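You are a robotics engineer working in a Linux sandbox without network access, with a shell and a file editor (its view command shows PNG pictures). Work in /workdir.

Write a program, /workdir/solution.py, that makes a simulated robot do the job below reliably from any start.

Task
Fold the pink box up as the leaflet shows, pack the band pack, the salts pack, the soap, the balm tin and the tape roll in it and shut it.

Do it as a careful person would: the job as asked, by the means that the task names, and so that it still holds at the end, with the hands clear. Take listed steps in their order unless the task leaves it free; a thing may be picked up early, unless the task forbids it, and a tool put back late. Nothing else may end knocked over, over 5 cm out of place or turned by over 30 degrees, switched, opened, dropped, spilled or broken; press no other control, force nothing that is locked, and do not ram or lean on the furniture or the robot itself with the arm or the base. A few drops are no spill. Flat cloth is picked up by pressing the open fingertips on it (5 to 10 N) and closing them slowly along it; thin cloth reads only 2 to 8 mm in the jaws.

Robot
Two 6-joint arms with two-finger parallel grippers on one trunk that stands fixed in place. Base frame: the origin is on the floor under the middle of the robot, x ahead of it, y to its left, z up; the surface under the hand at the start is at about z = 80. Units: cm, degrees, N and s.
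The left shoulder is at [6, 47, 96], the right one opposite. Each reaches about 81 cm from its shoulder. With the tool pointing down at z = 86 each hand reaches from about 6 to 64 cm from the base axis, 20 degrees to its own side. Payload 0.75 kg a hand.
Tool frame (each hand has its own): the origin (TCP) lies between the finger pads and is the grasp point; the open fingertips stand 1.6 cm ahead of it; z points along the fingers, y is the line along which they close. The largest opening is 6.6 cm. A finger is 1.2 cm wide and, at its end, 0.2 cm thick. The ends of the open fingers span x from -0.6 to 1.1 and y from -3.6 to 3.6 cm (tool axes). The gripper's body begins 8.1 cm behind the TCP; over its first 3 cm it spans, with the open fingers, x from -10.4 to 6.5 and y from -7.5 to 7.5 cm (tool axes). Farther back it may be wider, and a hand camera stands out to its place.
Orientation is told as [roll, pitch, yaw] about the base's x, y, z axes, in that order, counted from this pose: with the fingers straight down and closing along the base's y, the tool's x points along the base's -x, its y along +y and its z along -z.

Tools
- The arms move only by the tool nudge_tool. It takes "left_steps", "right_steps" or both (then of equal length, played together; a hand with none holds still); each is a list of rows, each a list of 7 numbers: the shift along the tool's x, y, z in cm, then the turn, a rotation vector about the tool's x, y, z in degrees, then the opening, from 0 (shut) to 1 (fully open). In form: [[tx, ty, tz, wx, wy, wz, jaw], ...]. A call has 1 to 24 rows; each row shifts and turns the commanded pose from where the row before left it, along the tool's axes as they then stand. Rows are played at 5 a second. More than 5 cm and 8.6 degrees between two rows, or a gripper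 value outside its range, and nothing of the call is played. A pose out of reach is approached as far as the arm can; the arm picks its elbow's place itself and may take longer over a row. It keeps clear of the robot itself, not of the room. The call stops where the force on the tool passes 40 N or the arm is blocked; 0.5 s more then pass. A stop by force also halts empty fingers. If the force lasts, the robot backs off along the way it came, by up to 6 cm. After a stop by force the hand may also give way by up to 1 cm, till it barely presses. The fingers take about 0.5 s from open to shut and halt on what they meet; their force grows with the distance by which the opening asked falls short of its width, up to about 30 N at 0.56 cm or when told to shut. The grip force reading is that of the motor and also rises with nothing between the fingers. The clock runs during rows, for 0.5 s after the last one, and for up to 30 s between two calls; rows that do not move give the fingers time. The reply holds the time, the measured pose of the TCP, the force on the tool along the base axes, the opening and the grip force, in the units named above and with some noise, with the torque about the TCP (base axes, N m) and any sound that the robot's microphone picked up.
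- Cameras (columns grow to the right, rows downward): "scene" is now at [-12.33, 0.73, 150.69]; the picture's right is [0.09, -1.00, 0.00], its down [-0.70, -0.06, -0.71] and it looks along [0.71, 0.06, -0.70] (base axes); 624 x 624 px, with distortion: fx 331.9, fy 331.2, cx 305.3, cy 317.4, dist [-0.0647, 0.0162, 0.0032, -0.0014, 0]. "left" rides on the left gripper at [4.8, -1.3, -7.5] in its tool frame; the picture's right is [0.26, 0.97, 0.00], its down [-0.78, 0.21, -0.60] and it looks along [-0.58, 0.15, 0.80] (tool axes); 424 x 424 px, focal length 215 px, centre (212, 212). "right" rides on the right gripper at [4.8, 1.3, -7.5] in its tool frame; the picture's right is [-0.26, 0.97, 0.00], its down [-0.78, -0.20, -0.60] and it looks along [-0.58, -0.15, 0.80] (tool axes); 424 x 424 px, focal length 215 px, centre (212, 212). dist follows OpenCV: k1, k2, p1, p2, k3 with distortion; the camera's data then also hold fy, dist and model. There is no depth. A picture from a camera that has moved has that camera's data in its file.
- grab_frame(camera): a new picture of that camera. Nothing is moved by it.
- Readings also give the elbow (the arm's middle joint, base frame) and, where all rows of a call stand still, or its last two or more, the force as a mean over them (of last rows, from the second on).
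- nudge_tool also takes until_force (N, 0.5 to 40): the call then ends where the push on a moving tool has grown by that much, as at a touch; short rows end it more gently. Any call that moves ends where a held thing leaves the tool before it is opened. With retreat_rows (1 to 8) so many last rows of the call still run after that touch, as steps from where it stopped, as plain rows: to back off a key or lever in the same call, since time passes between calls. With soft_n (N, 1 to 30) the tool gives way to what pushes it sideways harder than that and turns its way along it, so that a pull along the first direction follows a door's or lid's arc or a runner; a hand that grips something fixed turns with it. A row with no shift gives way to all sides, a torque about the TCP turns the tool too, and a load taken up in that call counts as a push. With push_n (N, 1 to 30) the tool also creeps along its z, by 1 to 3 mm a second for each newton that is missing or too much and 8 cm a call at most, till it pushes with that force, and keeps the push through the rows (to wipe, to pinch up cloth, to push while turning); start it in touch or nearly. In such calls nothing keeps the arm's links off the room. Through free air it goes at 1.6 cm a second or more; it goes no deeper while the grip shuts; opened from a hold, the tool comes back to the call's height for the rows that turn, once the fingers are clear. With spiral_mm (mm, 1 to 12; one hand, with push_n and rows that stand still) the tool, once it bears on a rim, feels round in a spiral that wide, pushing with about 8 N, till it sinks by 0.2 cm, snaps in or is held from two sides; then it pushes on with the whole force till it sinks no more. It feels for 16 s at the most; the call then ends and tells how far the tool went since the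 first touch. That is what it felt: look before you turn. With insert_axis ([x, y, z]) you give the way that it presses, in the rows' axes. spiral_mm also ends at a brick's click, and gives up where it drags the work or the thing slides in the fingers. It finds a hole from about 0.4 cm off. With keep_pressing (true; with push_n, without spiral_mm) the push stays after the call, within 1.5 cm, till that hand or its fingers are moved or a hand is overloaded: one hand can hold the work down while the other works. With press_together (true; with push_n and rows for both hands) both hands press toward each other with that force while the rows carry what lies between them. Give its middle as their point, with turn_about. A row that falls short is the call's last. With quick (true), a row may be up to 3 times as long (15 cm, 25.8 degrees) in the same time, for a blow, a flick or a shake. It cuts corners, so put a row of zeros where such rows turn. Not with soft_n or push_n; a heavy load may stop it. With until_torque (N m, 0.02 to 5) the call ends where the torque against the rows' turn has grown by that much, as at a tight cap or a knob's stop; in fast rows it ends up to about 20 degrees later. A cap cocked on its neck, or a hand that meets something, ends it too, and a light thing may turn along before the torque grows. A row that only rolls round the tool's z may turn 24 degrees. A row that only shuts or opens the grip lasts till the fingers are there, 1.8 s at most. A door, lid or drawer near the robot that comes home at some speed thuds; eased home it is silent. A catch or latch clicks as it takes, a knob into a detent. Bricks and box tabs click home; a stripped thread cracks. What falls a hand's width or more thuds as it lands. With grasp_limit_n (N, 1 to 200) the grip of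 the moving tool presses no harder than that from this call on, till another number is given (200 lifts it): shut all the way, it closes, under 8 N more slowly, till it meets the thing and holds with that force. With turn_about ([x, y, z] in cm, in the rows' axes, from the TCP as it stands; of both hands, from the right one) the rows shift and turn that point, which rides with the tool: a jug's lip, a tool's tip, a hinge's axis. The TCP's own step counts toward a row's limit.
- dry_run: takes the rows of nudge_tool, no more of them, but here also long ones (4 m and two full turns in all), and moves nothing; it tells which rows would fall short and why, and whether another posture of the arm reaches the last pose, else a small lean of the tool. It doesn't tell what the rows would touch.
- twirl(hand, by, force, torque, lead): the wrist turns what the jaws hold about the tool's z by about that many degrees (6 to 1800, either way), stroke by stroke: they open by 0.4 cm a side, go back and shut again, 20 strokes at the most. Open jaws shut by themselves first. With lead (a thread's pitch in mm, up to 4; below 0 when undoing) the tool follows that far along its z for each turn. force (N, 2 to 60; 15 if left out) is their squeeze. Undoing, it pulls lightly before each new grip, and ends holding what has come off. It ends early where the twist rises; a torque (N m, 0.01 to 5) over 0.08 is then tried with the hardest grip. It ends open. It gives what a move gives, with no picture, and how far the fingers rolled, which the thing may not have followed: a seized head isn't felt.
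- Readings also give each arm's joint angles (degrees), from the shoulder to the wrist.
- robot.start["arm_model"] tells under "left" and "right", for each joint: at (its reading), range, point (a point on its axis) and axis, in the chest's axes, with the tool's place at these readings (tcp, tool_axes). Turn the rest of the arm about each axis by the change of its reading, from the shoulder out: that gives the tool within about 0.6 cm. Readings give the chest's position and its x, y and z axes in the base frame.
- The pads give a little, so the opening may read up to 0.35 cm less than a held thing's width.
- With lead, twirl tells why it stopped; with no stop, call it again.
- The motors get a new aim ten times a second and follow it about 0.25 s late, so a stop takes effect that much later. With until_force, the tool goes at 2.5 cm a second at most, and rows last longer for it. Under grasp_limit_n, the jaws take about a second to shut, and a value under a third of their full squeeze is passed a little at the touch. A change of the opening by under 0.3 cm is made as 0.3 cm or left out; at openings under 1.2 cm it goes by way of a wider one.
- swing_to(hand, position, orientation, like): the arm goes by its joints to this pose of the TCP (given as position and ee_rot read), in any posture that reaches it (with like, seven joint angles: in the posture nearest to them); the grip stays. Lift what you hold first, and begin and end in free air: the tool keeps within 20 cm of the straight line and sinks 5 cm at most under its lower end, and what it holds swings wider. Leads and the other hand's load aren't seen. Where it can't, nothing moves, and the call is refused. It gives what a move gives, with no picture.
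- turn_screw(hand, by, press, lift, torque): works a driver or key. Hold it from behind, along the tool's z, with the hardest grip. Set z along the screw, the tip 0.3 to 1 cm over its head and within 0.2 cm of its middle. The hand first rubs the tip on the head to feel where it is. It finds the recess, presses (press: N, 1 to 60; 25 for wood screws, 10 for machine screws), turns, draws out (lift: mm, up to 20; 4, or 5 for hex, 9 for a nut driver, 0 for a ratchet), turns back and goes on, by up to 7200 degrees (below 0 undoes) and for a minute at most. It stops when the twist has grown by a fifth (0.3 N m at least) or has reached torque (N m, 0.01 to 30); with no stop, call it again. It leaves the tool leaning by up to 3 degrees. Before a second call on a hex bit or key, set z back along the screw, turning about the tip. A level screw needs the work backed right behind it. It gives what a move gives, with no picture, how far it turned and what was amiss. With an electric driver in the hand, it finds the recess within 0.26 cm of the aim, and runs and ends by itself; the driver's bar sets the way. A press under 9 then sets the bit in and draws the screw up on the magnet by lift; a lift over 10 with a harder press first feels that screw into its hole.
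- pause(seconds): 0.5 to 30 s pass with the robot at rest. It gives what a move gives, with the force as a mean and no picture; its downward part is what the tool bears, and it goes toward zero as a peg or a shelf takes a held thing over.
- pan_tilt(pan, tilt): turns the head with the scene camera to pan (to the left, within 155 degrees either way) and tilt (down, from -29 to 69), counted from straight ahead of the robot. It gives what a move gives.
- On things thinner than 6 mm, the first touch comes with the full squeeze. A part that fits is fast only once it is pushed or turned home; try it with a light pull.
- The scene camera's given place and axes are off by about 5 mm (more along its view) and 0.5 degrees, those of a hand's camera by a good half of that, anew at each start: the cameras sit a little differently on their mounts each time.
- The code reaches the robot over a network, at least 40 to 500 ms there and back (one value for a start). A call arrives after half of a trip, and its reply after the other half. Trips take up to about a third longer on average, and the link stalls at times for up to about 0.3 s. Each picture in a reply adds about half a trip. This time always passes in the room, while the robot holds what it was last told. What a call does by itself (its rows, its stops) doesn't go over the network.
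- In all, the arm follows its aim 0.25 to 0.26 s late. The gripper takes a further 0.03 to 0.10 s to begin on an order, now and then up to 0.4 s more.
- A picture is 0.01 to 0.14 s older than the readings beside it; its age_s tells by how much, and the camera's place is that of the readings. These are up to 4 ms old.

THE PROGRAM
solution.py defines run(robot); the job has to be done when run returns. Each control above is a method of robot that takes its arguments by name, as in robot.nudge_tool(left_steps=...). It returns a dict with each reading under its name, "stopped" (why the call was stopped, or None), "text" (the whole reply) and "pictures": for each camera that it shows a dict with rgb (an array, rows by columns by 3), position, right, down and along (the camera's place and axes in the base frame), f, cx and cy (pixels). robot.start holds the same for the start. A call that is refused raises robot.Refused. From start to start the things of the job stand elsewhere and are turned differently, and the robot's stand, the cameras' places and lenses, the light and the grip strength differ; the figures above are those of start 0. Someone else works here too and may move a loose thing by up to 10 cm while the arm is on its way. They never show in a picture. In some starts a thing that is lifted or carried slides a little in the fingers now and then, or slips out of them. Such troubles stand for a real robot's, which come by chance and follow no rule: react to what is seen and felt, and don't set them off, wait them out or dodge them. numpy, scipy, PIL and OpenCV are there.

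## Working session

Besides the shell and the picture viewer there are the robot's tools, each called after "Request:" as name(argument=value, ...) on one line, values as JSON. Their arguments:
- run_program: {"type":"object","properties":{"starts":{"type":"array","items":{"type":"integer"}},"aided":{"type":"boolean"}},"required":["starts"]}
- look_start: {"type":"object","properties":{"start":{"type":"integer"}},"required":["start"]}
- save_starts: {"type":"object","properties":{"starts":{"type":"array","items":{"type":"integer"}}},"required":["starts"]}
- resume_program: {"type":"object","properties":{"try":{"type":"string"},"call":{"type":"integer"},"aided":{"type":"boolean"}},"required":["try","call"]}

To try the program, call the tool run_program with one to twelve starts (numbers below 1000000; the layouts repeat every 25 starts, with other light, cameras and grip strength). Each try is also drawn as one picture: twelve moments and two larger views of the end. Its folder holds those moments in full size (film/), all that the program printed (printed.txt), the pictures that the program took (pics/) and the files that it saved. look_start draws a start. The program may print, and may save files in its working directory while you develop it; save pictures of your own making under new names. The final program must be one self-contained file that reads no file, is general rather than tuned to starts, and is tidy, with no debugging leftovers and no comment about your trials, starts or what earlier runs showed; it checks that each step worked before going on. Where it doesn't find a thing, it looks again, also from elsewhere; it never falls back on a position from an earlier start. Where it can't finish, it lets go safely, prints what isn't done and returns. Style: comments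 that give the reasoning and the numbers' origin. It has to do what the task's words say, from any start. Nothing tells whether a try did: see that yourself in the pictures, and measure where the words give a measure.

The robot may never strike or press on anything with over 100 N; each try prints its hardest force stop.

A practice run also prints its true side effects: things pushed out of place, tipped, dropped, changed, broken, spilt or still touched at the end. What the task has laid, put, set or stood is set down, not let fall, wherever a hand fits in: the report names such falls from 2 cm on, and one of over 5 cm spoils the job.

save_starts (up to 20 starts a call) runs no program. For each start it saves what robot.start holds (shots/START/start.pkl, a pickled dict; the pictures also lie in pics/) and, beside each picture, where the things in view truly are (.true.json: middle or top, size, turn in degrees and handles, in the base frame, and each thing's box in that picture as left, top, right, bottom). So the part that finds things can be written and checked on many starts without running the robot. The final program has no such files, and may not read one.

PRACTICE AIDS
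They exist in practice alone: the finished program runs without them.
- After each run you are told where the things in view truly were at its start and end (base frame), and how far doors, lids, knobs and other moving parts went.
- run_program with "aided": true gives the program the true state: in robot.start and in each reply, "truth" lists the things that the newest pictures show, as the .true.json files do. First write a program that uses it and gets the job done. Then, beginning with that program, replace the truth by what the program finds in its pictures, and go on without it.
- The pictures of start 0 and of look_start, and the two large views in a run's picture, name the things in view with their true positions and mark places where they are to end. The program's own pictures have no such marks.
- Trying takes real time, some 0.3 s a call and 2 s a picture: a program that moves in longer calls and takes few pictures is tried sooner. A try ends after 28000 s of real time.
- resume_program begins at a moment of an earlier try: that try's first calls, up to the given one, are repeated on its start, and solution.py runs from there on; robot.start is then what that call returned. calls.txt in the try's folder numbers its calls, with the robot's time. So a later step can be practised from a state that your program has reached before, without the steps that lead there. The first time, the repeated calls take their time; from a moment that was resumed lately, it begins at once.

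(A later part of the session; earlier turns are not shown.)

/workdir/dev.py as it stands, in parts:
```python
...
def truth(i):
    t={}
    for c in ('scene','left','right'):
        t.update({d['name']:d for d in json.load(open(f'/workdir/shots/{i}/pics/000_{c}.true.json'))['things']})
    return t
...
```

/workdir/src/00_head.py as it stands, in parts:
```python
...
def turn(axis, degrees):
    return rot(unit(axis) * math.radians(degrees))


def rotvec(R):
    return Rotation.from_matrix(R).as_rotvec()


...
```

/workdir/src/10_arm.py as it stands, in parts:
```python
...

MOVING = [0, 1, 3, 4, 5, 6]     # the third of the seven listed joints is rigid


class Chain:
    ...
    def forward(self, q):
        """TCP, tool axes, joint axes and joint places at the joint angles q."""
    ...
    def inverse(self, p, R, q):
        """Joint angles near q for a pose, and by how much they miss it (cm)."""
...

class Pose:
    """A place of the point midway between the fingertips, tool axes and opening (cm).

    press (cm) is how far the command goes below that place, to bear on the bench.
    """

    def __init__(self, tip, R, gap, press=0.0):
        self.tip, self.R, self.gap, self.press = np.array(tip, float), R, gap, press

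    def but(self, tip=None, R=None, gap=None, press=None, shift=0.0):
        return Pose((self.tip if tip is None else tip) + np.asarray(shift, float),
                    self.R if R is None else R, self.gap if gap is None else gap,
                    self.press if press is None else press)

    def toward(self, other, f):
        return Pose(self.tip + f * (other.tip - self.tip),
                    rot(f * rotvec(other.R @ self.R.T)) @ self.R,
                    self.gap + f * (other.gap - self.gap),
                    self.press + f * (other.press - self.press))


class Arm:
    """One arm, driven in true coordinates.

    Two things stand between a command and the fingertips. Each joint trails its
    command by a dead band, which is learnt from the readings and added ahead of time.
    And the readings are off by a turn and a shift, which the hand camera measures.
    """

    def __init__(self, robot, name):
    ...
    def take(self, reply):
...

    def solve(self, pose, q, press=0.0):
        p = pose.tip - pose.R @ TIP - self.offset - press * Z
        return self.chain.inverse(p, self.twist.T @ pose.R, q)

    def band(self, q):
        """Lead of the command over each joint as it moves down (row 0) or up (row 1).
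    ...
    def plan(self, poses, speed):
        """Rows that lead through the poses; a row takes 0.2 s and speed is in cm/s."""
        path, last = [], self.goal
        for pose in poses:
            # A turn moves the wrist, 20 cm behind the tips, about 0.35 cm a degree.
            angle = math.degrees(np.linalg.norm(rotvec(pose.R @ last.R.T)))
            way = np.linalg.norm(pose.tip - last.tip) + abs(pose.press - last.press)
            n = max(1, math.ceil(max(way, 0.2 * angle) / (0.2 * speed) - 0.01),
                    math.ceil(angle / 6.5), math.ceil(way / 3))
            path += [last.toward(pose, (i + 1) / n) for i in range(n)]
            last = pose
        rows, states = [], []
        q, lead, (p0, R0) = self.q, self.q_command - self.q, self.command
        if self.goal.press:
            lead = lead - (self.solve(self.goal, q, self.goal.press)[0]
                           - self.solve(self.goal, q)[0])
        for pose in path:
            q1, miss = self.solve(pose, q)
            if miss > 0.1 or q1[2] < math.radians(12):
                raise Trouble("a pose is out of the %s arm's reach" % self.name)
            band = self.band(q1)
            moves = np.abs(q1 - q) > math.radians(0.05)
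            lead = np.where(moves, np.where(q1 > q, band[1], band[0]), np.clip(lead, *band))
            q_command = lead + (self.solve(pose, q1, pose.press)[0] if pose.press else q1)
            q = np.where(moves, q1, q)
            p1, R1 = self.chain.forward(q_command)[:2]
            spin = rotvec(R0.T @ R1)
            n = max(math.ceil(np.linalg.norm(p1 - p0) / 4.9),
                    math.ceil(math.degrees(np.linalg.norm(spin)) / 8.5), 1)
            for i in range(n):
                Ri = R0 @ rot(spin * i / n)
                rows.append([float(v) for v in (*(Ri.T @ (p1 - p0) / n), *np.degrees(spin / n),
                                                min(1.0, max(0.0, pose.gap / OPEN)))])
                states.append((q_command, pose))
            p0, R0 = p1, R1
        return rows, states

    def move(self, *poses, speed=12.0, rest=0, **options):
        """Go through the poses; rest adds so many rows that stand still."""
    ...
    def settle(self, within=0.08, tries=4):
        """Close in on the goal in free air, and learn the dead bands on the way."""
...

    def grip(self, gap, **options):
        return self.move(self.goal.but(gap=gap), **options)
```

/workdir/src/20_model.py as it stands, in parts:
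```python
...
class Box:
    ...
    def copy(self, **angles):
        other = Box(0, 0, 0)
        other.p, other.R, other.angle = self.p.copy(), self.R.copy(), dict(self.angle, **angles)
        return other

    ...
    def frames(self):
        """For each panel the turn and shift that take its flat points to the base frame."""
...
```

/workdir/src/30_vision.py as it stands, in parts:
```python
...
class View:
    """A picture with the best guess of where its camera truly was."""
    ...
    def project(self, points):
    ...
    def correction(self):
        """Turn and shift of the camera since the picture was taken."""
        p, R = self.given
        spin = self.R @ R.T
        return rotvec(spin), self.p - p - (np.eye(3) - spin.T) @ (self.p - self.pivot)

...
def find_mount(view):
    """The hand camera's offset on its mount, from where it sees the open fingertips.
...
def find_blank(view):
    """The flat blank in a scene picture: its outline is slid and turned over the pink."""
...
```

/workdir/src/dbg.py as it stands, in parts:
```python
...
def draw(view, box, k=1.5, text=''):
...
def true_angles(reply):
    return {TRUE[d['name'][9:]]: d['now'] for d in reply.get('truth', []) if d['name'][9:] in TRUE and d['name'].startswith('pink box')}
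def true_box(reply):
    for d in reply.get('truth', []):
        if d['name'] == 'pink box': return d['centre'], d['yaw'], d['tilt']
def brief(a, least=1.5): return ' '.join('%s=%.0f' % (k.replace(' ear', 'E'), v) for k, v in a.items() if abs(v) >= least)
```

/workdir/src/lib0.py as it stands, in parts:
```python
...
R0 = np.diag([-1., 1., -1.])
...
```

View /workdir/v/a.png

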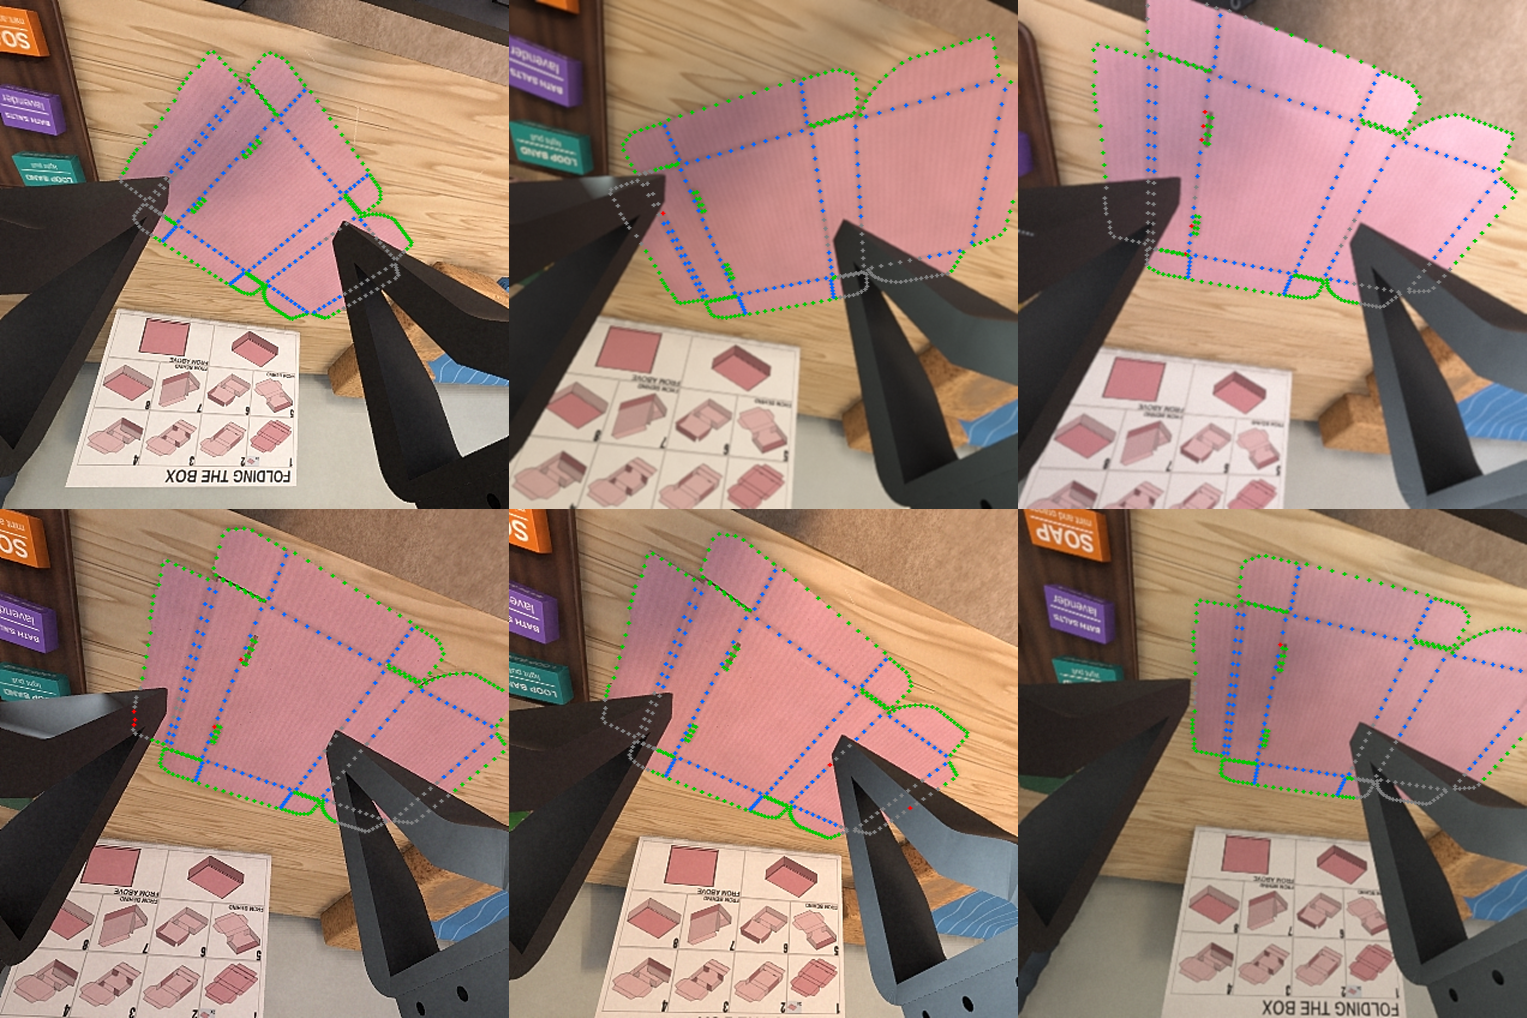

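```bash
cd /workdir; cat > src/exp_base.py <<'EOF'
class Lab:
    def __init__(s, robot):
        s.robot = robot; s.n = 0; s.ims = []; s.log = []
        s.left, s.right = Arm(robot, 'left'), Arm(robot, 'right')
    def begin(s):
        st = s.robot.start
        for a in (s.left, s.right): a.mount = find_mount(View(st['pictures'][a.name], a))
        v = View(st['pictures']['scene']); b, _ = find_blank(v)
        v.spread = np.r_[np.radians([.1] * 3), [.1] * 3]
        b = fit([v], b, slide=2, spin=4, reach=(5, 3, 2, 2))
        s.box = b
        s.look(s.left, first=True, pic=st['pictures']['left'])
        s.right.move(Pose([30, -35, 108], DOWN, OPEN), speed=25)
    def look(s, arm, loose=None, first=False, pic=None, slide=.3, spin=.6, lift=0, text='', cheat=True):
        if pic is None:
            r = s.robot.grab_frame(camera=arm.name); pic = r['pictures'][arm.name]
            s.truth = true_angles(r)
            if cheat: s.box.angle.update(s.truth)
        v = View(pic, arm); v.spread = np.r_[np.radians([4 if first else 1.5] * 3), [.3] * 3]
        s.log.append((pic, arm.reply, arm.name, arm.twist, arm.offset, arm.mount, s.box.p, s.box.R, dict(s.box.angle), getattr(s, 'truth', {})))
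        try:
            s.box = fit([v], s.box, loose, slide=slide, spin=spin, lift=lift, reach=(30, 20, 12, 7, 4, 2.5, 2.5) if first or slide > .5 else (16, 10, 7, 4, 2.5, 2.5))
        except Trouble: return
        r, m = v.correction()
        if s.box.quality > .5:
            arm.twist = rot(r) @ arm.twist; arm.offset = v.pivot - arm.read_p
        print('look', text, 'q%.2f' % s.box.quality, s.box.count, 'twist', np.degrees(rotvec(arm.twist)), 'off', arm.offset, 'box', s.box.p[:2], '%.1f' % s.box.yaw, brief(s.box.angle))
        s.ims.append(draw(v, s.box, 1.0, text))
    def snap(s, cam, text=''):
        r = s.robot.grab_frame(camera=cam); pic = r['pictures'][cam]
        im = pic['rgb'][..., ::-1].copy()
        if cam == 'scene':
            v = View(pic); u = v.project(s.box.at(0, 4, 3)).astype(int); u = np.clip(u, 106, 624 - 106)
            im = cv2.resize(im[u[1] - 106:u[1] + 106, u[0] - 106:u[0] + 106], None, fx=2, fy=2, interpolation=cv2.INTER_CUBIC)
        cv2.putText(im, text, (3, 14), 0, .45, (0, 255, 255), 1)
        s.ims.append(im); s.truth = true_angles(r)
        print('snap', text, true_box(r), brief(s.truth))
    def say(s, arm, text=''):
        p, g = arm.pose(), arm.goal
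        print(text, 'err', s.box.R.T @ (p.tip - g.tip), np.degrees(s.box.R.T @ rotvec(p.R @ g.R.T)), 'w%.2f' % arm.width, 'gf', arm.reply[arm.name + '_finger_force'], 'F', arm.reply[arm.name + '_force'], true_box(arm.reply), brief(true_angles(arm.reply)), arm.reply['stopped'] or '', arm.reply.get('sound', ''))
    def end(s, n=4):
        ims = s.ims[-16:]
        while len(ims) % n: ims.append(ims[0] * 0)
        cv2.imwrite('sheet.png', np.vstack([np.hstack(ims[i:i + n]) for i in range(0, len(ims), n)]))
        pickle.dump(s.log, open('log.pkl', 'wb'))
        print('.' * 2500)
class Crease:
    """Poses in the plane across a crease: u away from the parent, v up from the bench."""
    def __init__(s, box, name, side, shift=0.0):
        panel = PANELS[name]; R, t = box.frames()[panel.parent]
        s.a, s.o, s.n = R @ panel.axis, R @ panel.out, R @ Z
        s.c = R @ panel.pivot + t - CARD / 2 * s.n + shift * s.a
        x = s.a * np.sign(s.a @ side)
        s.R = np.array([x, np.cross(-s.n, x), -s.n]).T
    def pose(s, u, v, tilt, gap, press=0.0, finger=0):
        """finger: -1 the inner fingertip is at (u, v), +1 the outer one, 0 the middle"""
        T = turn(s.a, tilt)
        return Pose(s.c + u * s.o + v * s.n - finger * gap / 2 * (T @ s.o), T @ s.R, gap, press)
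EOF
cat > src/x1.py <<'EOF'
def run(robot):
    L = Lab(robot); L.begin(); a = L.left
    try:
        C = lambda: Crease(L.box, 'side-', Y)
        a.move(C().pose(-1.1, 8, -2.6, OPEN, finger=-1), speed=20); L.look(a)
        a.move(C().pose(-1.1, 2, -2.6, OPEN, finger=-1)); a.settle(); L.look(a)
        c = C()
        a.move(c.pose(-1.1, 1.3, -2.6, OPEN, finger=-1)); a.settle(); L.say(a, 'hover')
        a.move(c.pose(-1.1, .3, -2.6, OPEN, .5, finger=-1), speed=3); L.say(a, 'down'); L.snap('left')
        a.move(c.pose(-.6, .3, -2.6, 5.4, .5, finger=-1), speed=1); L.say(a, 'pinch'); L.snap('left')
        for t, g in ((8, 5.2), (20, 5.0), (35, 4.9), (50, 4.9)):
            a.move(c.pose(-.4, .3, t, g, .5, finger=-1), speed=4); L.say(a, 'tilt %d' % t); L.snap('left')
        L.snap('scene')
        a.move(c.pose(-.5, .5, 50, OPEN, 0, finger=-1), speed=4); L.say(a, 'open')
        a.move(c.pose(-2, 8, 20, OPEN, 0, finger=-1)); L.say(a, 'up')
        robot.pause(seconds=5); L.snap('scene'); L.look(a, slide=1)
    finally:
        L.end()
EOF
cat > mk.sh <<'EOF'
cd /workdir; cat src/[0-5]*.py src/dbg.py src/exp_base.py src/$1.py > solution.py
EOF
cat > last.sh <<'EOF'
cd /workdir; d=$(ls -d runs/* | tail -1); echo $d; grep -v '^\.\.\.\.' $d/printed.txt | cut -c1-260 | tail -${1:-60}; cp $d/sheet.png v/a.png 2>/dev/null
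EOF
sh mk.sh x1
```

```text
(no output)
```

Request:
run_program(starts=[16], aided=true)

```text
start 16: the program ran to its end; ended at 34 s after 31 calls; force stops 0; side effects: none; picture: runs/006_start16/film.png
truly, at the start (base frame, cm): pink box middle [49.6, 24.3, 80.1], turned -3.0 degrees; band pack middle [48.5, -4.4, 81.5], turned -87.0 degrees; pink box inside top [49.6, 24.5, 80.3], turned -3.0 degrees; salts pack middle [41.1, -4.2, 81.6], turned -94.0 degrees; soap middle [33.8, -4.3, 81.3], turned -88.0 degrees; balm tin middle [45.0, -14.2, 81.3], turned -90.0 degrees; tape roll middle [36.5, -14.2, 81.6], turned -90.0 degrees; dark goods tray middle [41.0, -9.0, 80.5], turned -90.0 degrees; add key middle [58.1, -10.5, 85.9], slid to -0.0 (shut 0.0, open 0.2); start key middle [58.1, -14.5, 85.9], slid to -0.0 (shut 0.0, open 0.2); pink box left front ear middle [35.4, 14.3, 80.1], turned to -0.0 degrees (shut 90.0, open 0.0); pink box left side middle [36.0, 25.0, 80.1], turned to 0.0 degrees (shut 90.0, open 0.0); clear key middle [58.1, -18.5, 85.9], slid to -0.0 (shut 0.0, open 0.2); hold timer middle [57.5, -14.5, 82.9], turned -90.0 degrees; pink box left back ear middle [36.6, 35.6, 80.1], turned to 0.0 degrees (shut 90.0, open 0.0); strap ring middle [54.7, -24.5, 80.2], turned 0.0 degrees
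truly, at the end (base frame, cm): pink box middle [51.2, 23.7, 80.2], turned -4.0 degrees; band pack middle [48.5, -4.4, 81.5], turned -87.0 degrees; pink box inside top [51.2, 23.9, 80.3], turned -4.0 degrees; salts pack middle [41.1, -4.2, 81.6], turned -94.0 degrees; soap middle [33.8, -4.3, 81.3], turned -88.0 degrees; balm tin middle [45.0, -14.2, 81.3], turned -90.0 degrees; tape roll middle [36.5, -14.2, 81.6], turned -90.0 degrees; pink box left side middle [37.6, 24.6, 80.2], turned to 1.1 degrees (shut 90.0, open 0.0); pink box left front ear middle [36.9, 13.9, 80.2], turned to 1.0 degrees (shut 90.0, open 0.0); pink box left back ear middle [38.4, 35.2, 80.2], turned to 0.4 degrees (shut 90.0, open 0.0); pink box front wall middle [50.5, 13.1, 80.2], turned to 0.4 degrees (shut 90.0, open 0.0); pink box back wall middle [51.9, 34.3, 80.2], turned to -0.0 degrees (shut 90.0, open 0.0); pink box wall top middle [50.3, 10.3, 80.2], turned to 0.3 degrees (shut 90.0, open 0.0); pink box inner wall middle [50.2, 7.6, 80.2], turned to 0.2 degrees (shut 90.0, open 0.0); pink box left lid wing middle [40.1, 45.5, 80.2], turned to 1.0 degrees (shut 90.0, open 0.0); middle bench drawer middle [50.0, 25.0, 66.8], slid to 0.0 (shut 0.0, open 36.0)
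truly, parts that move: add key slides from 0 (shut) to 2 (open) mm: -0 at the start, -0 to -0 on the way, -0 at the end; start key slides from 0 (shut) to 2 (open) mm: -0 at the start, -0 to -0 on the way, -0 at the end; pink box left front ear turns from 90 (shut) to 0 (open) degrees: -0 at the start, -0 to 1 on the way, 1 at the end; pink box left side turns from 90 (shut) to 0 (open) degrees: 0 at the start, 0 to 11.6 on the way, 1.1 at the end; clear key slides from 0 (shut) to 2 (open) mm: -0 at the start, -0 to -0 on the way, -0 at the end; pink box left back ear turns from 90 (shut) to 0 (open) degrees: 0 at the start, 0 to 0.4 on the way, 0.4 at the end; pink box front wall turns from 90 (shut) to 0 (open) degrees: -0 at the start, -0 to 0.4 on the way, 0.4 at the end; pink box wall top turns from 90 (shut) to 0 (open) degrees: -0 at the start, -0 to 0.3 on the way, 0.3 at the end
.........................................................................................................................................................................................................................................................................................................................................................................................................................................................................................................................................................................................................................................................................................................................................................................................................................................................................................................................................................................................................................................................................................................................................................................................................................................................................................................................................................................................................................................................................................................................................................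..........................................................................................................................................................................................................................................................................................................................................................................................................................................................................................................................................................................................................................................................................................................................................................................................................................................................................................................................................................................................................................................
```

```bash
sh /workdir/last.sh
```

```text
runs/006_start16
look  q0.91 312 twist [-1.76  1.26  2.66] off [ 0.03 -0.17  0.03] box [50.3  24.11] -3.1 
look  q0.86 115 twist [-1.88  0.8   3.97] off [ 0.29 -0.12  0.16] box [50.04 24.06] -3.2 
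look  q0.97 109 twist [-1.66  0.79  4.46] off [ 0.31 -0.05  0.25] box [50.01 23.99] -3.2 
hover err [ 0.06 -0.    0.08] [-0.03 -0.07  0.08] w6.61 gf 0.0 F [7.6, -5.7, -3.1] ([49.6, 24.3, 80.1], -3.0, 0)   
down err [0.03 0.06 0.21] [-0.03 -0.07 -0.02] w6.61 gf 0.3 F [-3.4, 3.2, 27.0] ([49.6, 24.3, 80.1], -3.0, 0)   
snap  ([49.6, 24.3, 80.1], -3.0, 0) 
pinch err [-0.    0.01  0.2 ] [-0.13 -0.37 -0.02] w5.66 gf 7.5 F [-10.1, 8.3, 18.1] ([49.5, 24.3, 80.1], -3.0, 0)   
snap  ([49.5, 24.3, 80.1], -3.0, 0) 
tilt 8 err [ 0.32 -0.1   0.17] [-0.22 -0.87  0.18] w5.46 gf 6.0 F [-9.4, 6.8, 11.3] ([49.8, 24.1, 80.1], -3.0, 0) side-=12  
snap  ([49.8, 24.1, 80.1], -3.0, 0) side-=12
tilt 20 err [ 0.33 -0.08  0.13] [-0.12 -0.85  0.58] w5.01 gf 0.0 F [-7.3, 5.6, 11.8] ([49.9, 24.1, 80.1], -2.0, 0)   
snap  ([49.9, 24.1, 80.1], -2.0, 0) 
tilt 35 err [ 0.27 -0.04  0.16] [ 0.08 -0.56  0.48] w4.96 gf 0.0 F [-9.0, 7.0, 12.1] ([49.9, 24.1, 80.1], -2.0, 0)   
snap  ([49.9, 24.1, 80.1], -2.0, 0) 
tilt 50 err [ 0.25 -0.08  0.19] [-0.22 -0.56  0.38] w4.96 gf 0.1 F [-7.3, 6.1, 12.5] ([49.9, 24.1, 80.1], -2.0, 0)   
snap  ([49.9, 24.1, 80.1], -2.0, 0) 
snap  ([49.9, 24.1, 80.1], -2.0, 0) 
open err [-0.01 -0.15  0.26] [-0.03  0.03 -0.12] w6.58 gf 0.1 F [12.5, -5.8, -4.8] ([49.6, 24.0, 80.5], -3.0, 1)   
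up err [ 0.   -0.06  0.13] [-0.03  0.13 -0.02] w6.58 gf 0.4 F [10.0, -6.1, -2.4] ([50.1, 24.0, 92.4], -2.0, 26) back=-2  
snap  ([51.2, 23.7, 80.2], -4.0, 0) 
look  q0.92 93 twist [-1.35  1.23  4.7 ] off [ 0.19 -0.04  0.37] box [51.37 23.81] -3.3 
```

View /workdir/v/a.png

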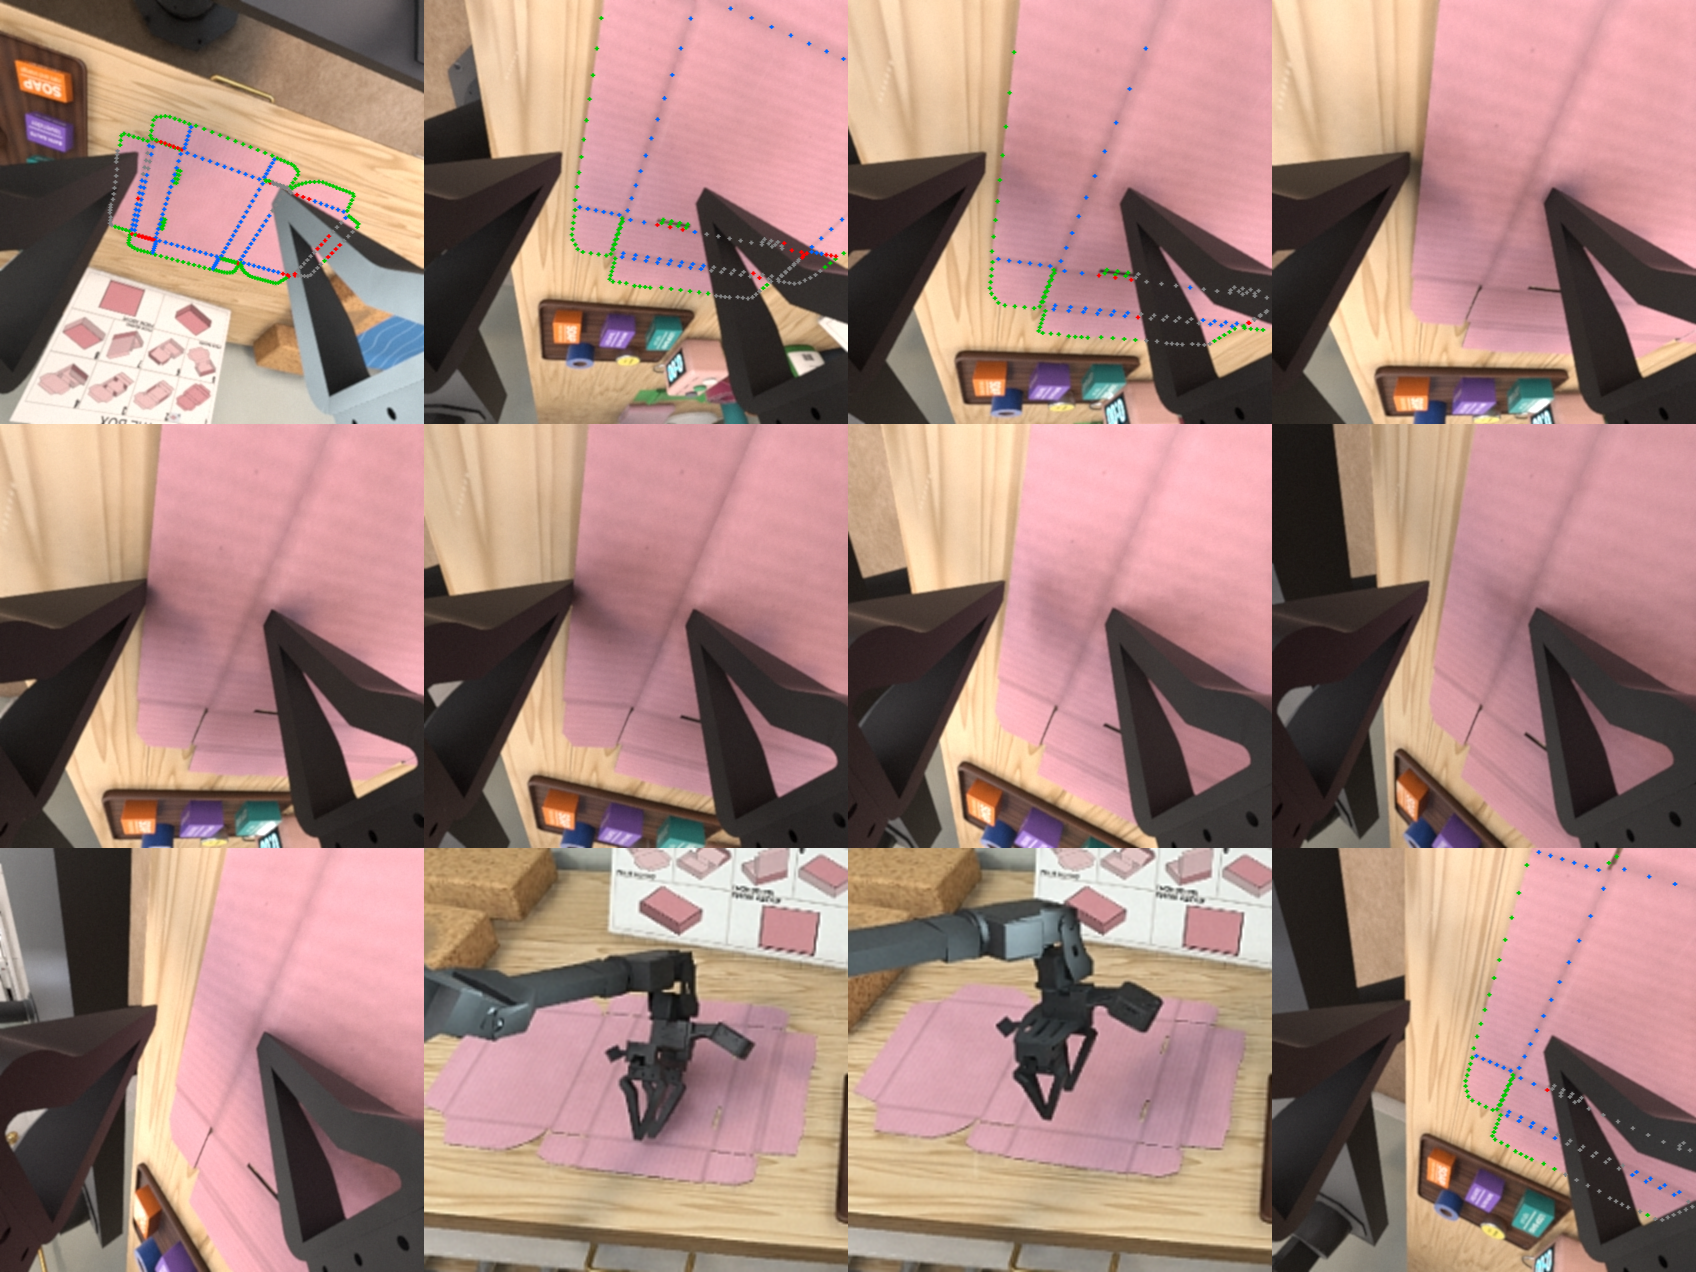

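```bash
cd /workdir; sed -i "s/print('.' \* 2500)/print(' ' * 2500)/" src/exp_base.py; sed -i "s/grep -v '[^']*'/grep -v '^     '/" last.sh; ls runs/006_start16/film; cat runs/006_start16/calls.txt | tail -12
```

```text
00_0s.png
01_7s.png
02_7s.png
03_12s.png
04_17s.png
05_23s.png
06_23s.png
07_25s.png
08_33s.png
09_34s.png
10_34s.png
11_34s.png
20 21.4 s nudge_tool
21 21.5 s grab_frame
22 23.0 s nudge_tool
23 23.1 s grab_frame
24 24.7 s nudge_tool
25 24.8 s grab_frame
26 25.0 s grab_frame
27 26.1 s nudge_tool
28 27.8 s nudge_tool
29 33.4 s pause
30 33.5 s grab_frame
31 33.8 s grab_frame
```

View /workdir/runs/006_start16/film.png

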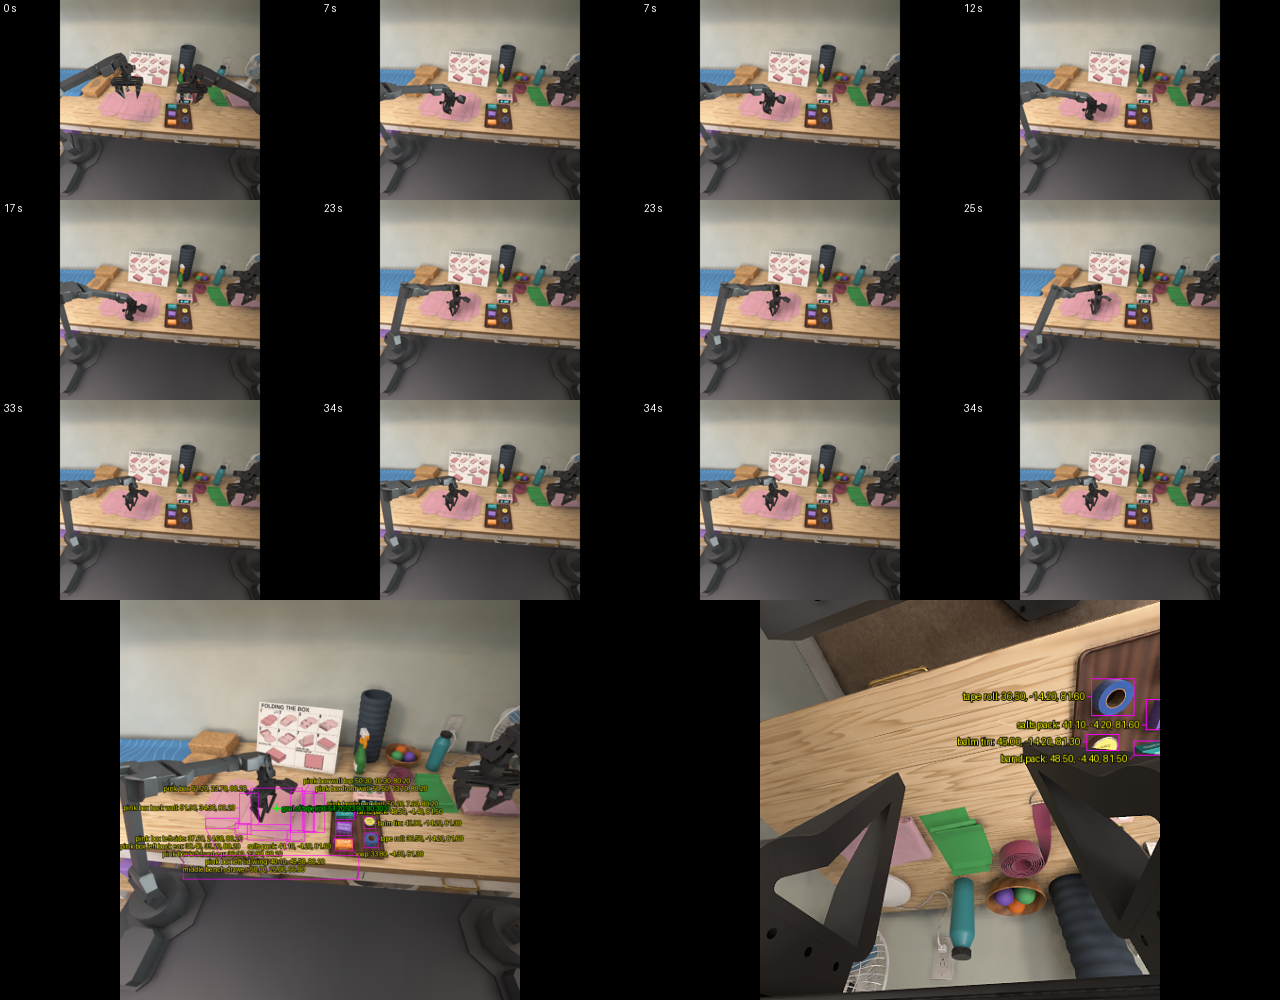

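```bash
cd /workdir; python3 - <<'EOF'
s=open('src/10_arm.py').read()
a=s.index('class Pose:'); b=s.index('class Arm:')
s=s[:a]+'''class Pose:
    """The place of the point midway between the fingertips, the tool's axes, the opening (cm).

    press (N) is the push down on the bench; squeeze (cm) is how far the opening that is
    asked for falls short of the true one.
    """

    def __init__(self, tip, R, gap, press=0.0, squeeze=0.0):
        self.tip, self.R, self.gap = np.array(tip, float), R, gap
        self.press, self.squeeze = press, squeeze

    def but(self, shift=0.0, **changes):
        other = Pose(**dict(vars(self), **changes))
        other.tip += shift
        return other

    def toward(self, other, f):
        blend = {k: (1 - f) * v + f * getattr(other, k) for k, v in vars(self).items()}
        return Pose(**dict(blend, R=rot(f * rotvec(other.R @ self.R.T)) @ self.R))


'''+s[b:]
s=s.replace('''    def solve(self, pose, q, press=0.0):
        p = pose.tip - pose.R @ TIP - self.offset - press * Z
        return self.chain.inverse(p, self.twist.T @ pose.R, q)
''','''    def solve(self, pose, q):
        return self.chain.inverse(pose.tip - pose.R @ TIP - self.offset, self.twist.T @ pose.R, q)

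    def load(self, pose, q):
        """Lead of the command over each joint that makes the pose's push."""
        tcp, R, axes, points = self.chain.forward(q)
        return -pose.press * np.cross(axes, tcp + R @ TIP - points)[:, 2] / STIFFNESS
''')
s=s.replace("MOVING = [0, 1, 3, 4, 5, 6]     # the third of the seven listed joints is rigid","MOVING = [0, 1, 3, 4, 5, 6]     # the third of the seven listed joints is rigid\nSTIFFNESS = 100 * vec(140, 280, 240, 30, 50, 20)     # N cm a radian, from pressing on the bench")
s=s.replace(" + abs(pose.press - last.press)","")
s=s.replace('''        q, lead, (p0, R0) = self.q, self.q_command - self.q, self.command
        if self.goal.press:
            lead = lead - (self.solve(self.goal, q, self.goal.press)[0]
                           - self.solve(self.goal, q)[0])
''','''        q, (p0, R0) = self.q, self.command
        lead = self.q_command - q - self.load(self.goal, q)
''')
s=s.replace('''            q_command = lead + (self.solve(pose, q1, pose.press)[0] if pose.press else q1)
''','''            if pose.press > 0 and q1[1] - q[1] > -math.radians(0.25):
                lead[1] = band[1, 1]            # a shoulder at rest would swallow the push
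            q_command = q1 + lead + self.load(pose, q1)
''')
s=s.replace("max(0.0, pose.gap / OPEN)","max(0.0, (pose.gap - pose.squeeze) / OPEN)")
s=s.replace('''    def grip(self''','''    def feel_height(self):
        """The fingertips bear on something of known height: trust that over the camera."""
        self.offset = self.offset + Z * np.clip(self.goal.tip[2] - self.pose().tip[2], -0.5, 0.5)

    def grip(self''')
open('src/10_arm.py','w').write(s)
s=open('src/exp_base.py').read()
s=s.replace("press=0.0, finger=0)","press=0.0, finger=0, squeeze=0.0)").replace("T @ s.R, gap, press)","T @ s.R, gap, press, squeeze)")
open('src/exp_base.py','w').write(s)
EOF
cat > src/x1.py <<'EOF'
def run(robot):
    L = Lab(robot); L.begin(); a = L.left
    try:
        for name, side, press, sq in (('side-', Y, 12, .45), ('side-', Y, 18, .7)):
            C = lambda: Crease(L.box, name, side)
            a.move(C().pose(-1.3, 5, -2.6, OPEN, finger=-1), speed=20); a.settle(); L.look(a, slide=1)
            c = C()
            a.move(c.pose(-1.3, 1.3, -2.6, OPEN, finger=-1)); a.settle(); L.say(a, 'hover')
            a.move(c.pose(-1.3, .3, -2.6, OPEN, 4, finger=-1), speed=3); L.say(a, 'down'); a.feel_height()
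            a.move(c.pose(-1.3, .3, -2.6, 6.2, press, finger=-1, squeeze=sq), speed=1); L.say(a, 'pinch')
            for th in (5, 10, 15, 20, 30, 45, 60):
                e = vec(1.3 + 4.92 * math.cos(math.radians(th)), 4.92 * math.sin(math.radians(th)) - .3)
                t = math.degrees(math.atan2(e[1], e[0]))
                a.move(c.pose(-1.3, .3 + .2 * math.sin(math.radians(max(t, 0))), t, np.linalg.norm(e), press, finger=-1, squeeze=sq), speed=3); L.say(a, 'th %d' % th)
                if th in (10, 30, 60): L.snap('left')
                if true_angles(a.reply).get(name, 0) < th - 12: break
            a.move(c.pose(-1.3, .8, t, OPEN, 0, finger=-1), speed=4); L.say(a, 'open')
            a.move(c.pose(-2, 7, t / 2, OPEN, 0, finger=-1)); L.say(a, 'up')
            L.snap('scene')
            if L.truth.get(name, 0) > 8: break
        for k in range(3):
            L.say(a if not a.take(robot.pause(seconds=5)) else a, 'pause')
    finally:
        L.end()
EOF
sh mk.sh x1
```

```text
(no output)
```

Request:
run_program(starts=[16], aided=true)

```text
start 16: the program ran to its end; ended at 47 s after 33 calls; force stops 0; side effects: none; picture: runs/007_start16/film.png
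truly, at the start (base frame, cm): pink box middle [49.6, 24.3, 80.1], turned -3.0 degrees; band pack middle [48.5, -4.4, 81.5], turned -87.0 degrees; pink box inside top [49.6, 24.5, 80.3], turned -3.0 degrees; salts pack middle [41.1, -4.2, 81.6], turned -94.0 degrees; soap middle [33.8, -4.3, 81.3], turned -88.0 degrees; balm tin middle [45.0, -14.2, 81.3], turned -90.0 degrees; tape roll middle [36.5, -14.2, 81.6], turned -90.0 degrees; dark goods tray middle [41.0, -9.0, 80.5], turned -90.0 degrees; add key middle [58.1, -10.5, 85.9], slid to -0.0 (shut 0.0, open 0.2); start key middle [58.1, -14.5, 85.9], slid to -0.0 (shut 0.0, open 0.2); pink box left front ear middle [35.4, 14.3, 80.1], turned to -0.0 degrees (shut 90.0, open 0.0); pink box left side middle [36.0, 25.0, 80.1], turned to 0.0 degrees (shut 90.0, open 0.0); clear key middle [58.1, -18.5, 85.9], slid to -0.0 (shut 0.0, open 0.2); hold timer middle [57.5, -14.5, 82.9], turned -90.0 degrees; pink box left back ear middle [36.6, 35.6, 80.1], turned to 0.0 degrees (shut 90.0, open 0.0); strap ring middle [54.7, -24.5, 80.2], turned 0.0 degrees
truly, at the end (base frame, cm): pink box middle [50.4, 23.9, 80.2], turned -2.0 degrees; band pack middle [48.5, -4.4, 81.5], turned -87.0 degrees; pink box inside top [50.4, 24.1, 80.3], turned -2.0 degrees; salts pack middle [41.1, -4.2, 81.6], turned -94.0 degrees; soap middle [33.8, -4.3, 81.3], turned -88.0 degrees; balm tin middle [45.0, -14.2, 81.3], turned -90.0 degrees; tape roll middle [36.5, -14.2, 81.6], turned -90.0 degrees; pink box left side middle [36.7, 24.5, 80.3], turned to 2.9 degrees (shut 90.0, open 0.0); pink box left front ear middle [36.3, 13.8, 80.3], turned to 0.1 degrees (shut 90.0, open 0.0); pink box left back ear middle [37.2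, 35.1, 80.3], turned to 0.1 degrees (shut 90.0, open 0.0); pink box front wall middle [49.9, 13.3, 80.2], turned to 0.1 degrees (shut 90.0, open 0.0); pink box back wall middle [50.8, 34.6, 80.2], turned to 0.0 degrees (shut 90.0, open 0.0); pink box wall top middle [49.8, 10.5, 80.2], turned to -0.0 degrees (shut 90.0, open 0.0); pink box inner wall middle [49.7, 7.8, 80.2], turned to -0.0 degrees (shut 90.0, open 0.0); pink box left lid wing middle [38.6, 45.5, 80.2], turned to 0.0 degrees (shut 90.0, open 0.0); middle bench drawer middle [50.0, 25.0, 66.8], slid to 0.0 (shut 0.0, open 36.0)
truly, parts that move: add key slides from 0 (shut) to 2 (open) mm: -0 at the start, -0 to -0 on the way, -0 at the end; start key slides from 0 (shut) to 2 (open) mm: -0 at the start, -0 to -0 on the way, -0 at the end; pink box left front ear turns from 90 (shut) to 0 (open) degrees: -0 at the start, -0 to 0.1 on the way, 0.1 at the end; pink box left side turns from 90 (shut) to 0 (open) degrees: 0 at the start, 0 to 18 on the way, 2.9 at the end; clear key slides from 0 (shut) to 2 (open) mm: -0 at the start, -0 to -0 on the way, -0 at the end; pink box left back ear turns from 90 (shut) to 0 (open) degrees: 0 at the start, 0 to 0.1 on the way, 0.1 at the end; pink box front wall turns from 90 (shut) to 0 (open) degrees: -0 at the start, -0 to 0.1 on the way, 0.1 at the end; pink box wall top turns from 90 (shut) to 0 (open) degrees: -0 at the start, -0 to -0 on the way, -0 at the end
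```

```bash
sh /workdir/last.sh
```

```text
runs/007_start16
look  q0.91 312 twist [-1.76  1.26  2.66] off [ 0.03 -0.17  0.03] box [50.3  24.11] -3.1 
look  q0.94 106 twist [-1.77  0.9   4.11] off [ 0.08 -0.15  0.2 ] box [49.76 23.94] -3.3 
hover err [-0.08 -0.02 -0.01] [0.05 0.04 0.08] w6.61 gf 0.0 F [1.1, 0.0, 3.2] ([49.6, 24.3, 80.1], -3.0, 0)   
down err [-0.18  0.05  0.16] [ 0.05  0.03 -0.12] w6.61 gf 0.1 F [-3.6, 0.6, 17.1] ([49.6, 24.3, 80.1], -3.0, 0)   
pinch err [-0.32  0.05  0.05] [ 0.05  0.73 -0.02] w5.82 gf 3.5 F [-9.5, 6.8, 16.1] ([49.4, 24.3, 80.1], -3.0, 0)   
th 5 err [-0.25  0.04  0.01] [0.05 0.45 0.18] w5.80 gf 3.3 F [-10.7, 7.0, 16.0] ([49.5, 24.3, 80.1], -3.0, 0) side-=5  
th 10 err [-0.23  0.1  -0.06] [0.05 0.59 0.28] w5.77 gf 2.9 F [-9.5, 7.1, 14.1] ([49.5, 24.2, 80.1], -3.0, 0) side-=10  
snap  ([49.5, 24.2, 80.1], -3.0, 0) side-=10
th 15 err [-0.1   0.03 -0.1 ] [-0.05  0.41  0.38] w5.60 gf 0.0 F [-8.9, 7.3, 13.4] ([49.6, 24.2, 80.1], -3.0, 0)   
open err [-0.12  0.02 -0.12] [ 0.15  0.5  -0.02] w6.61 gf 0.1 F [7.3, -5.1, -5.2] ([49.9, 24.2, 80.2], -3.0, 0)   
up err [ 0.1  -0.08  0.08] [ 0.05  0.06 -0.22] w6.61 gf 0.0 F [0.3, 0.6, -4.9] ([49.9, 24.2, 80.2], -3.0, 0)   
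snap  ([49.9, 24.2, 80.2], -3.0, 0) 
look  q0.93 99 twist [-1.81  0.96  4.07] off [ 0.05 -0.14  0.2 ] box [50.01 23.77] -3.3 
hover err [-0.01  0.03 -0.05] [ 0.02 -0.    0.31] w6.61 gf 0.0 F [0.9, -0.6, 4.7] ([49.9, 24.2, 80.2], -3.0, 0)   
down err [-0.11  0.12  0.18] [0.11 0.19 0.01] w6.61 gf 0.1 F [0.8, 0.4, 20.2] ([49.9, 24.2, 80.2], -3.0, 0)   
pinch err [-0.26  0.1   0.01] [0.01 0.19 0.01] w5.80 gf 8.5 F [-13.4, 7.8, 20.7] ([49.7, 24.1, 80.1], -3.0, 0)   
th 5 err [-0.26  0.16 -0.01] [-0.19  0.5   0.01] w5.77 gf 8.9 F [-7.7, 6.6, 18.1] ([49.7, 24.1, 80.1], -3.0, 0) side-=5  
th 10 err [-0.25  0.19 -0.06] [0.11 0.24 0.11] w5.74 gf 7.7 F [-10.6, 8.3, 18.6] ([49.7, 24.1, 80.1], -3.0, 0) side-=10  
snap  ([49.7, 24.1, 80.1], -3.0, 0) side-=10
th 15 err [-0.25  0.24 -0.09] [0.41 0.25 0.  ] w5.71 gf 7.0 F [-12.1, 7.8, 17.3] ([49.7, 24.1, 80.1], -3.0, 0) side-=14  
th 20 err [-0.16  0.18 -0.15] [0.32 0.06 0.2 ] w5.63 gf 5.9 F [-12.9, 8.3, 19.6] ([49.9, 24.1, 80.1], -3.0, 0) side-=18  
th 30 err [ 0.    0.15 -0.31] [ 0.32 -0.33  0.3 ] w5.15 gf 0.1 F [-12.3, 7.6, 18.0] ([50.0, 24.0, 80.1], -3.0, 0) side-=3  
snap  ([50.0, 24.0, 80.1], -3.0, 0) side-=3
open err [-0.09 -0.12 -0.08] [-0.29  0.16  0.11] w6.55 gf 0.1 F [8.2, -5.2, -3.5] ([50.4, 23.9, 80.2], -2.0, 0) side-=3  
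up err [-0.06 -0.1   0.05] [-0.29  0.17 -0.19] w6.55 gf 0.1 F [10.0, -5.4, -0.8] ([50.4, 23.9, 80.2], -2.0, 0) side-=3  
snap  ([50.4, 23.9, 80.2], -2.0, 0) side-=3
pause err [-0.07 -0.1   0.1 ] [-0.29 -0.13 -0.09] w6.55 gf 0.0 F [9.0, -6.9, -1.0] ([50.4, 23.9, 80.2], -2.0, 0) side-=3  
pause err [-0.07 -0.1   0.1 ] [-0.29 -0.13 -0.19] w6.55 gf 0.0 F [9.5, -5.6, 0.5] ([50.4, 23.9, 80.2], -2.0, 0) side-=3  
pause err [-0.07 -0.1   0.1 ] [-0.29 -0.13 -0.19] w6.55 gf 0.1 F [9.9, -5.9, -1.3] ([50.4, 23.9, 80.2], -2.0, 0) side-=3  
```

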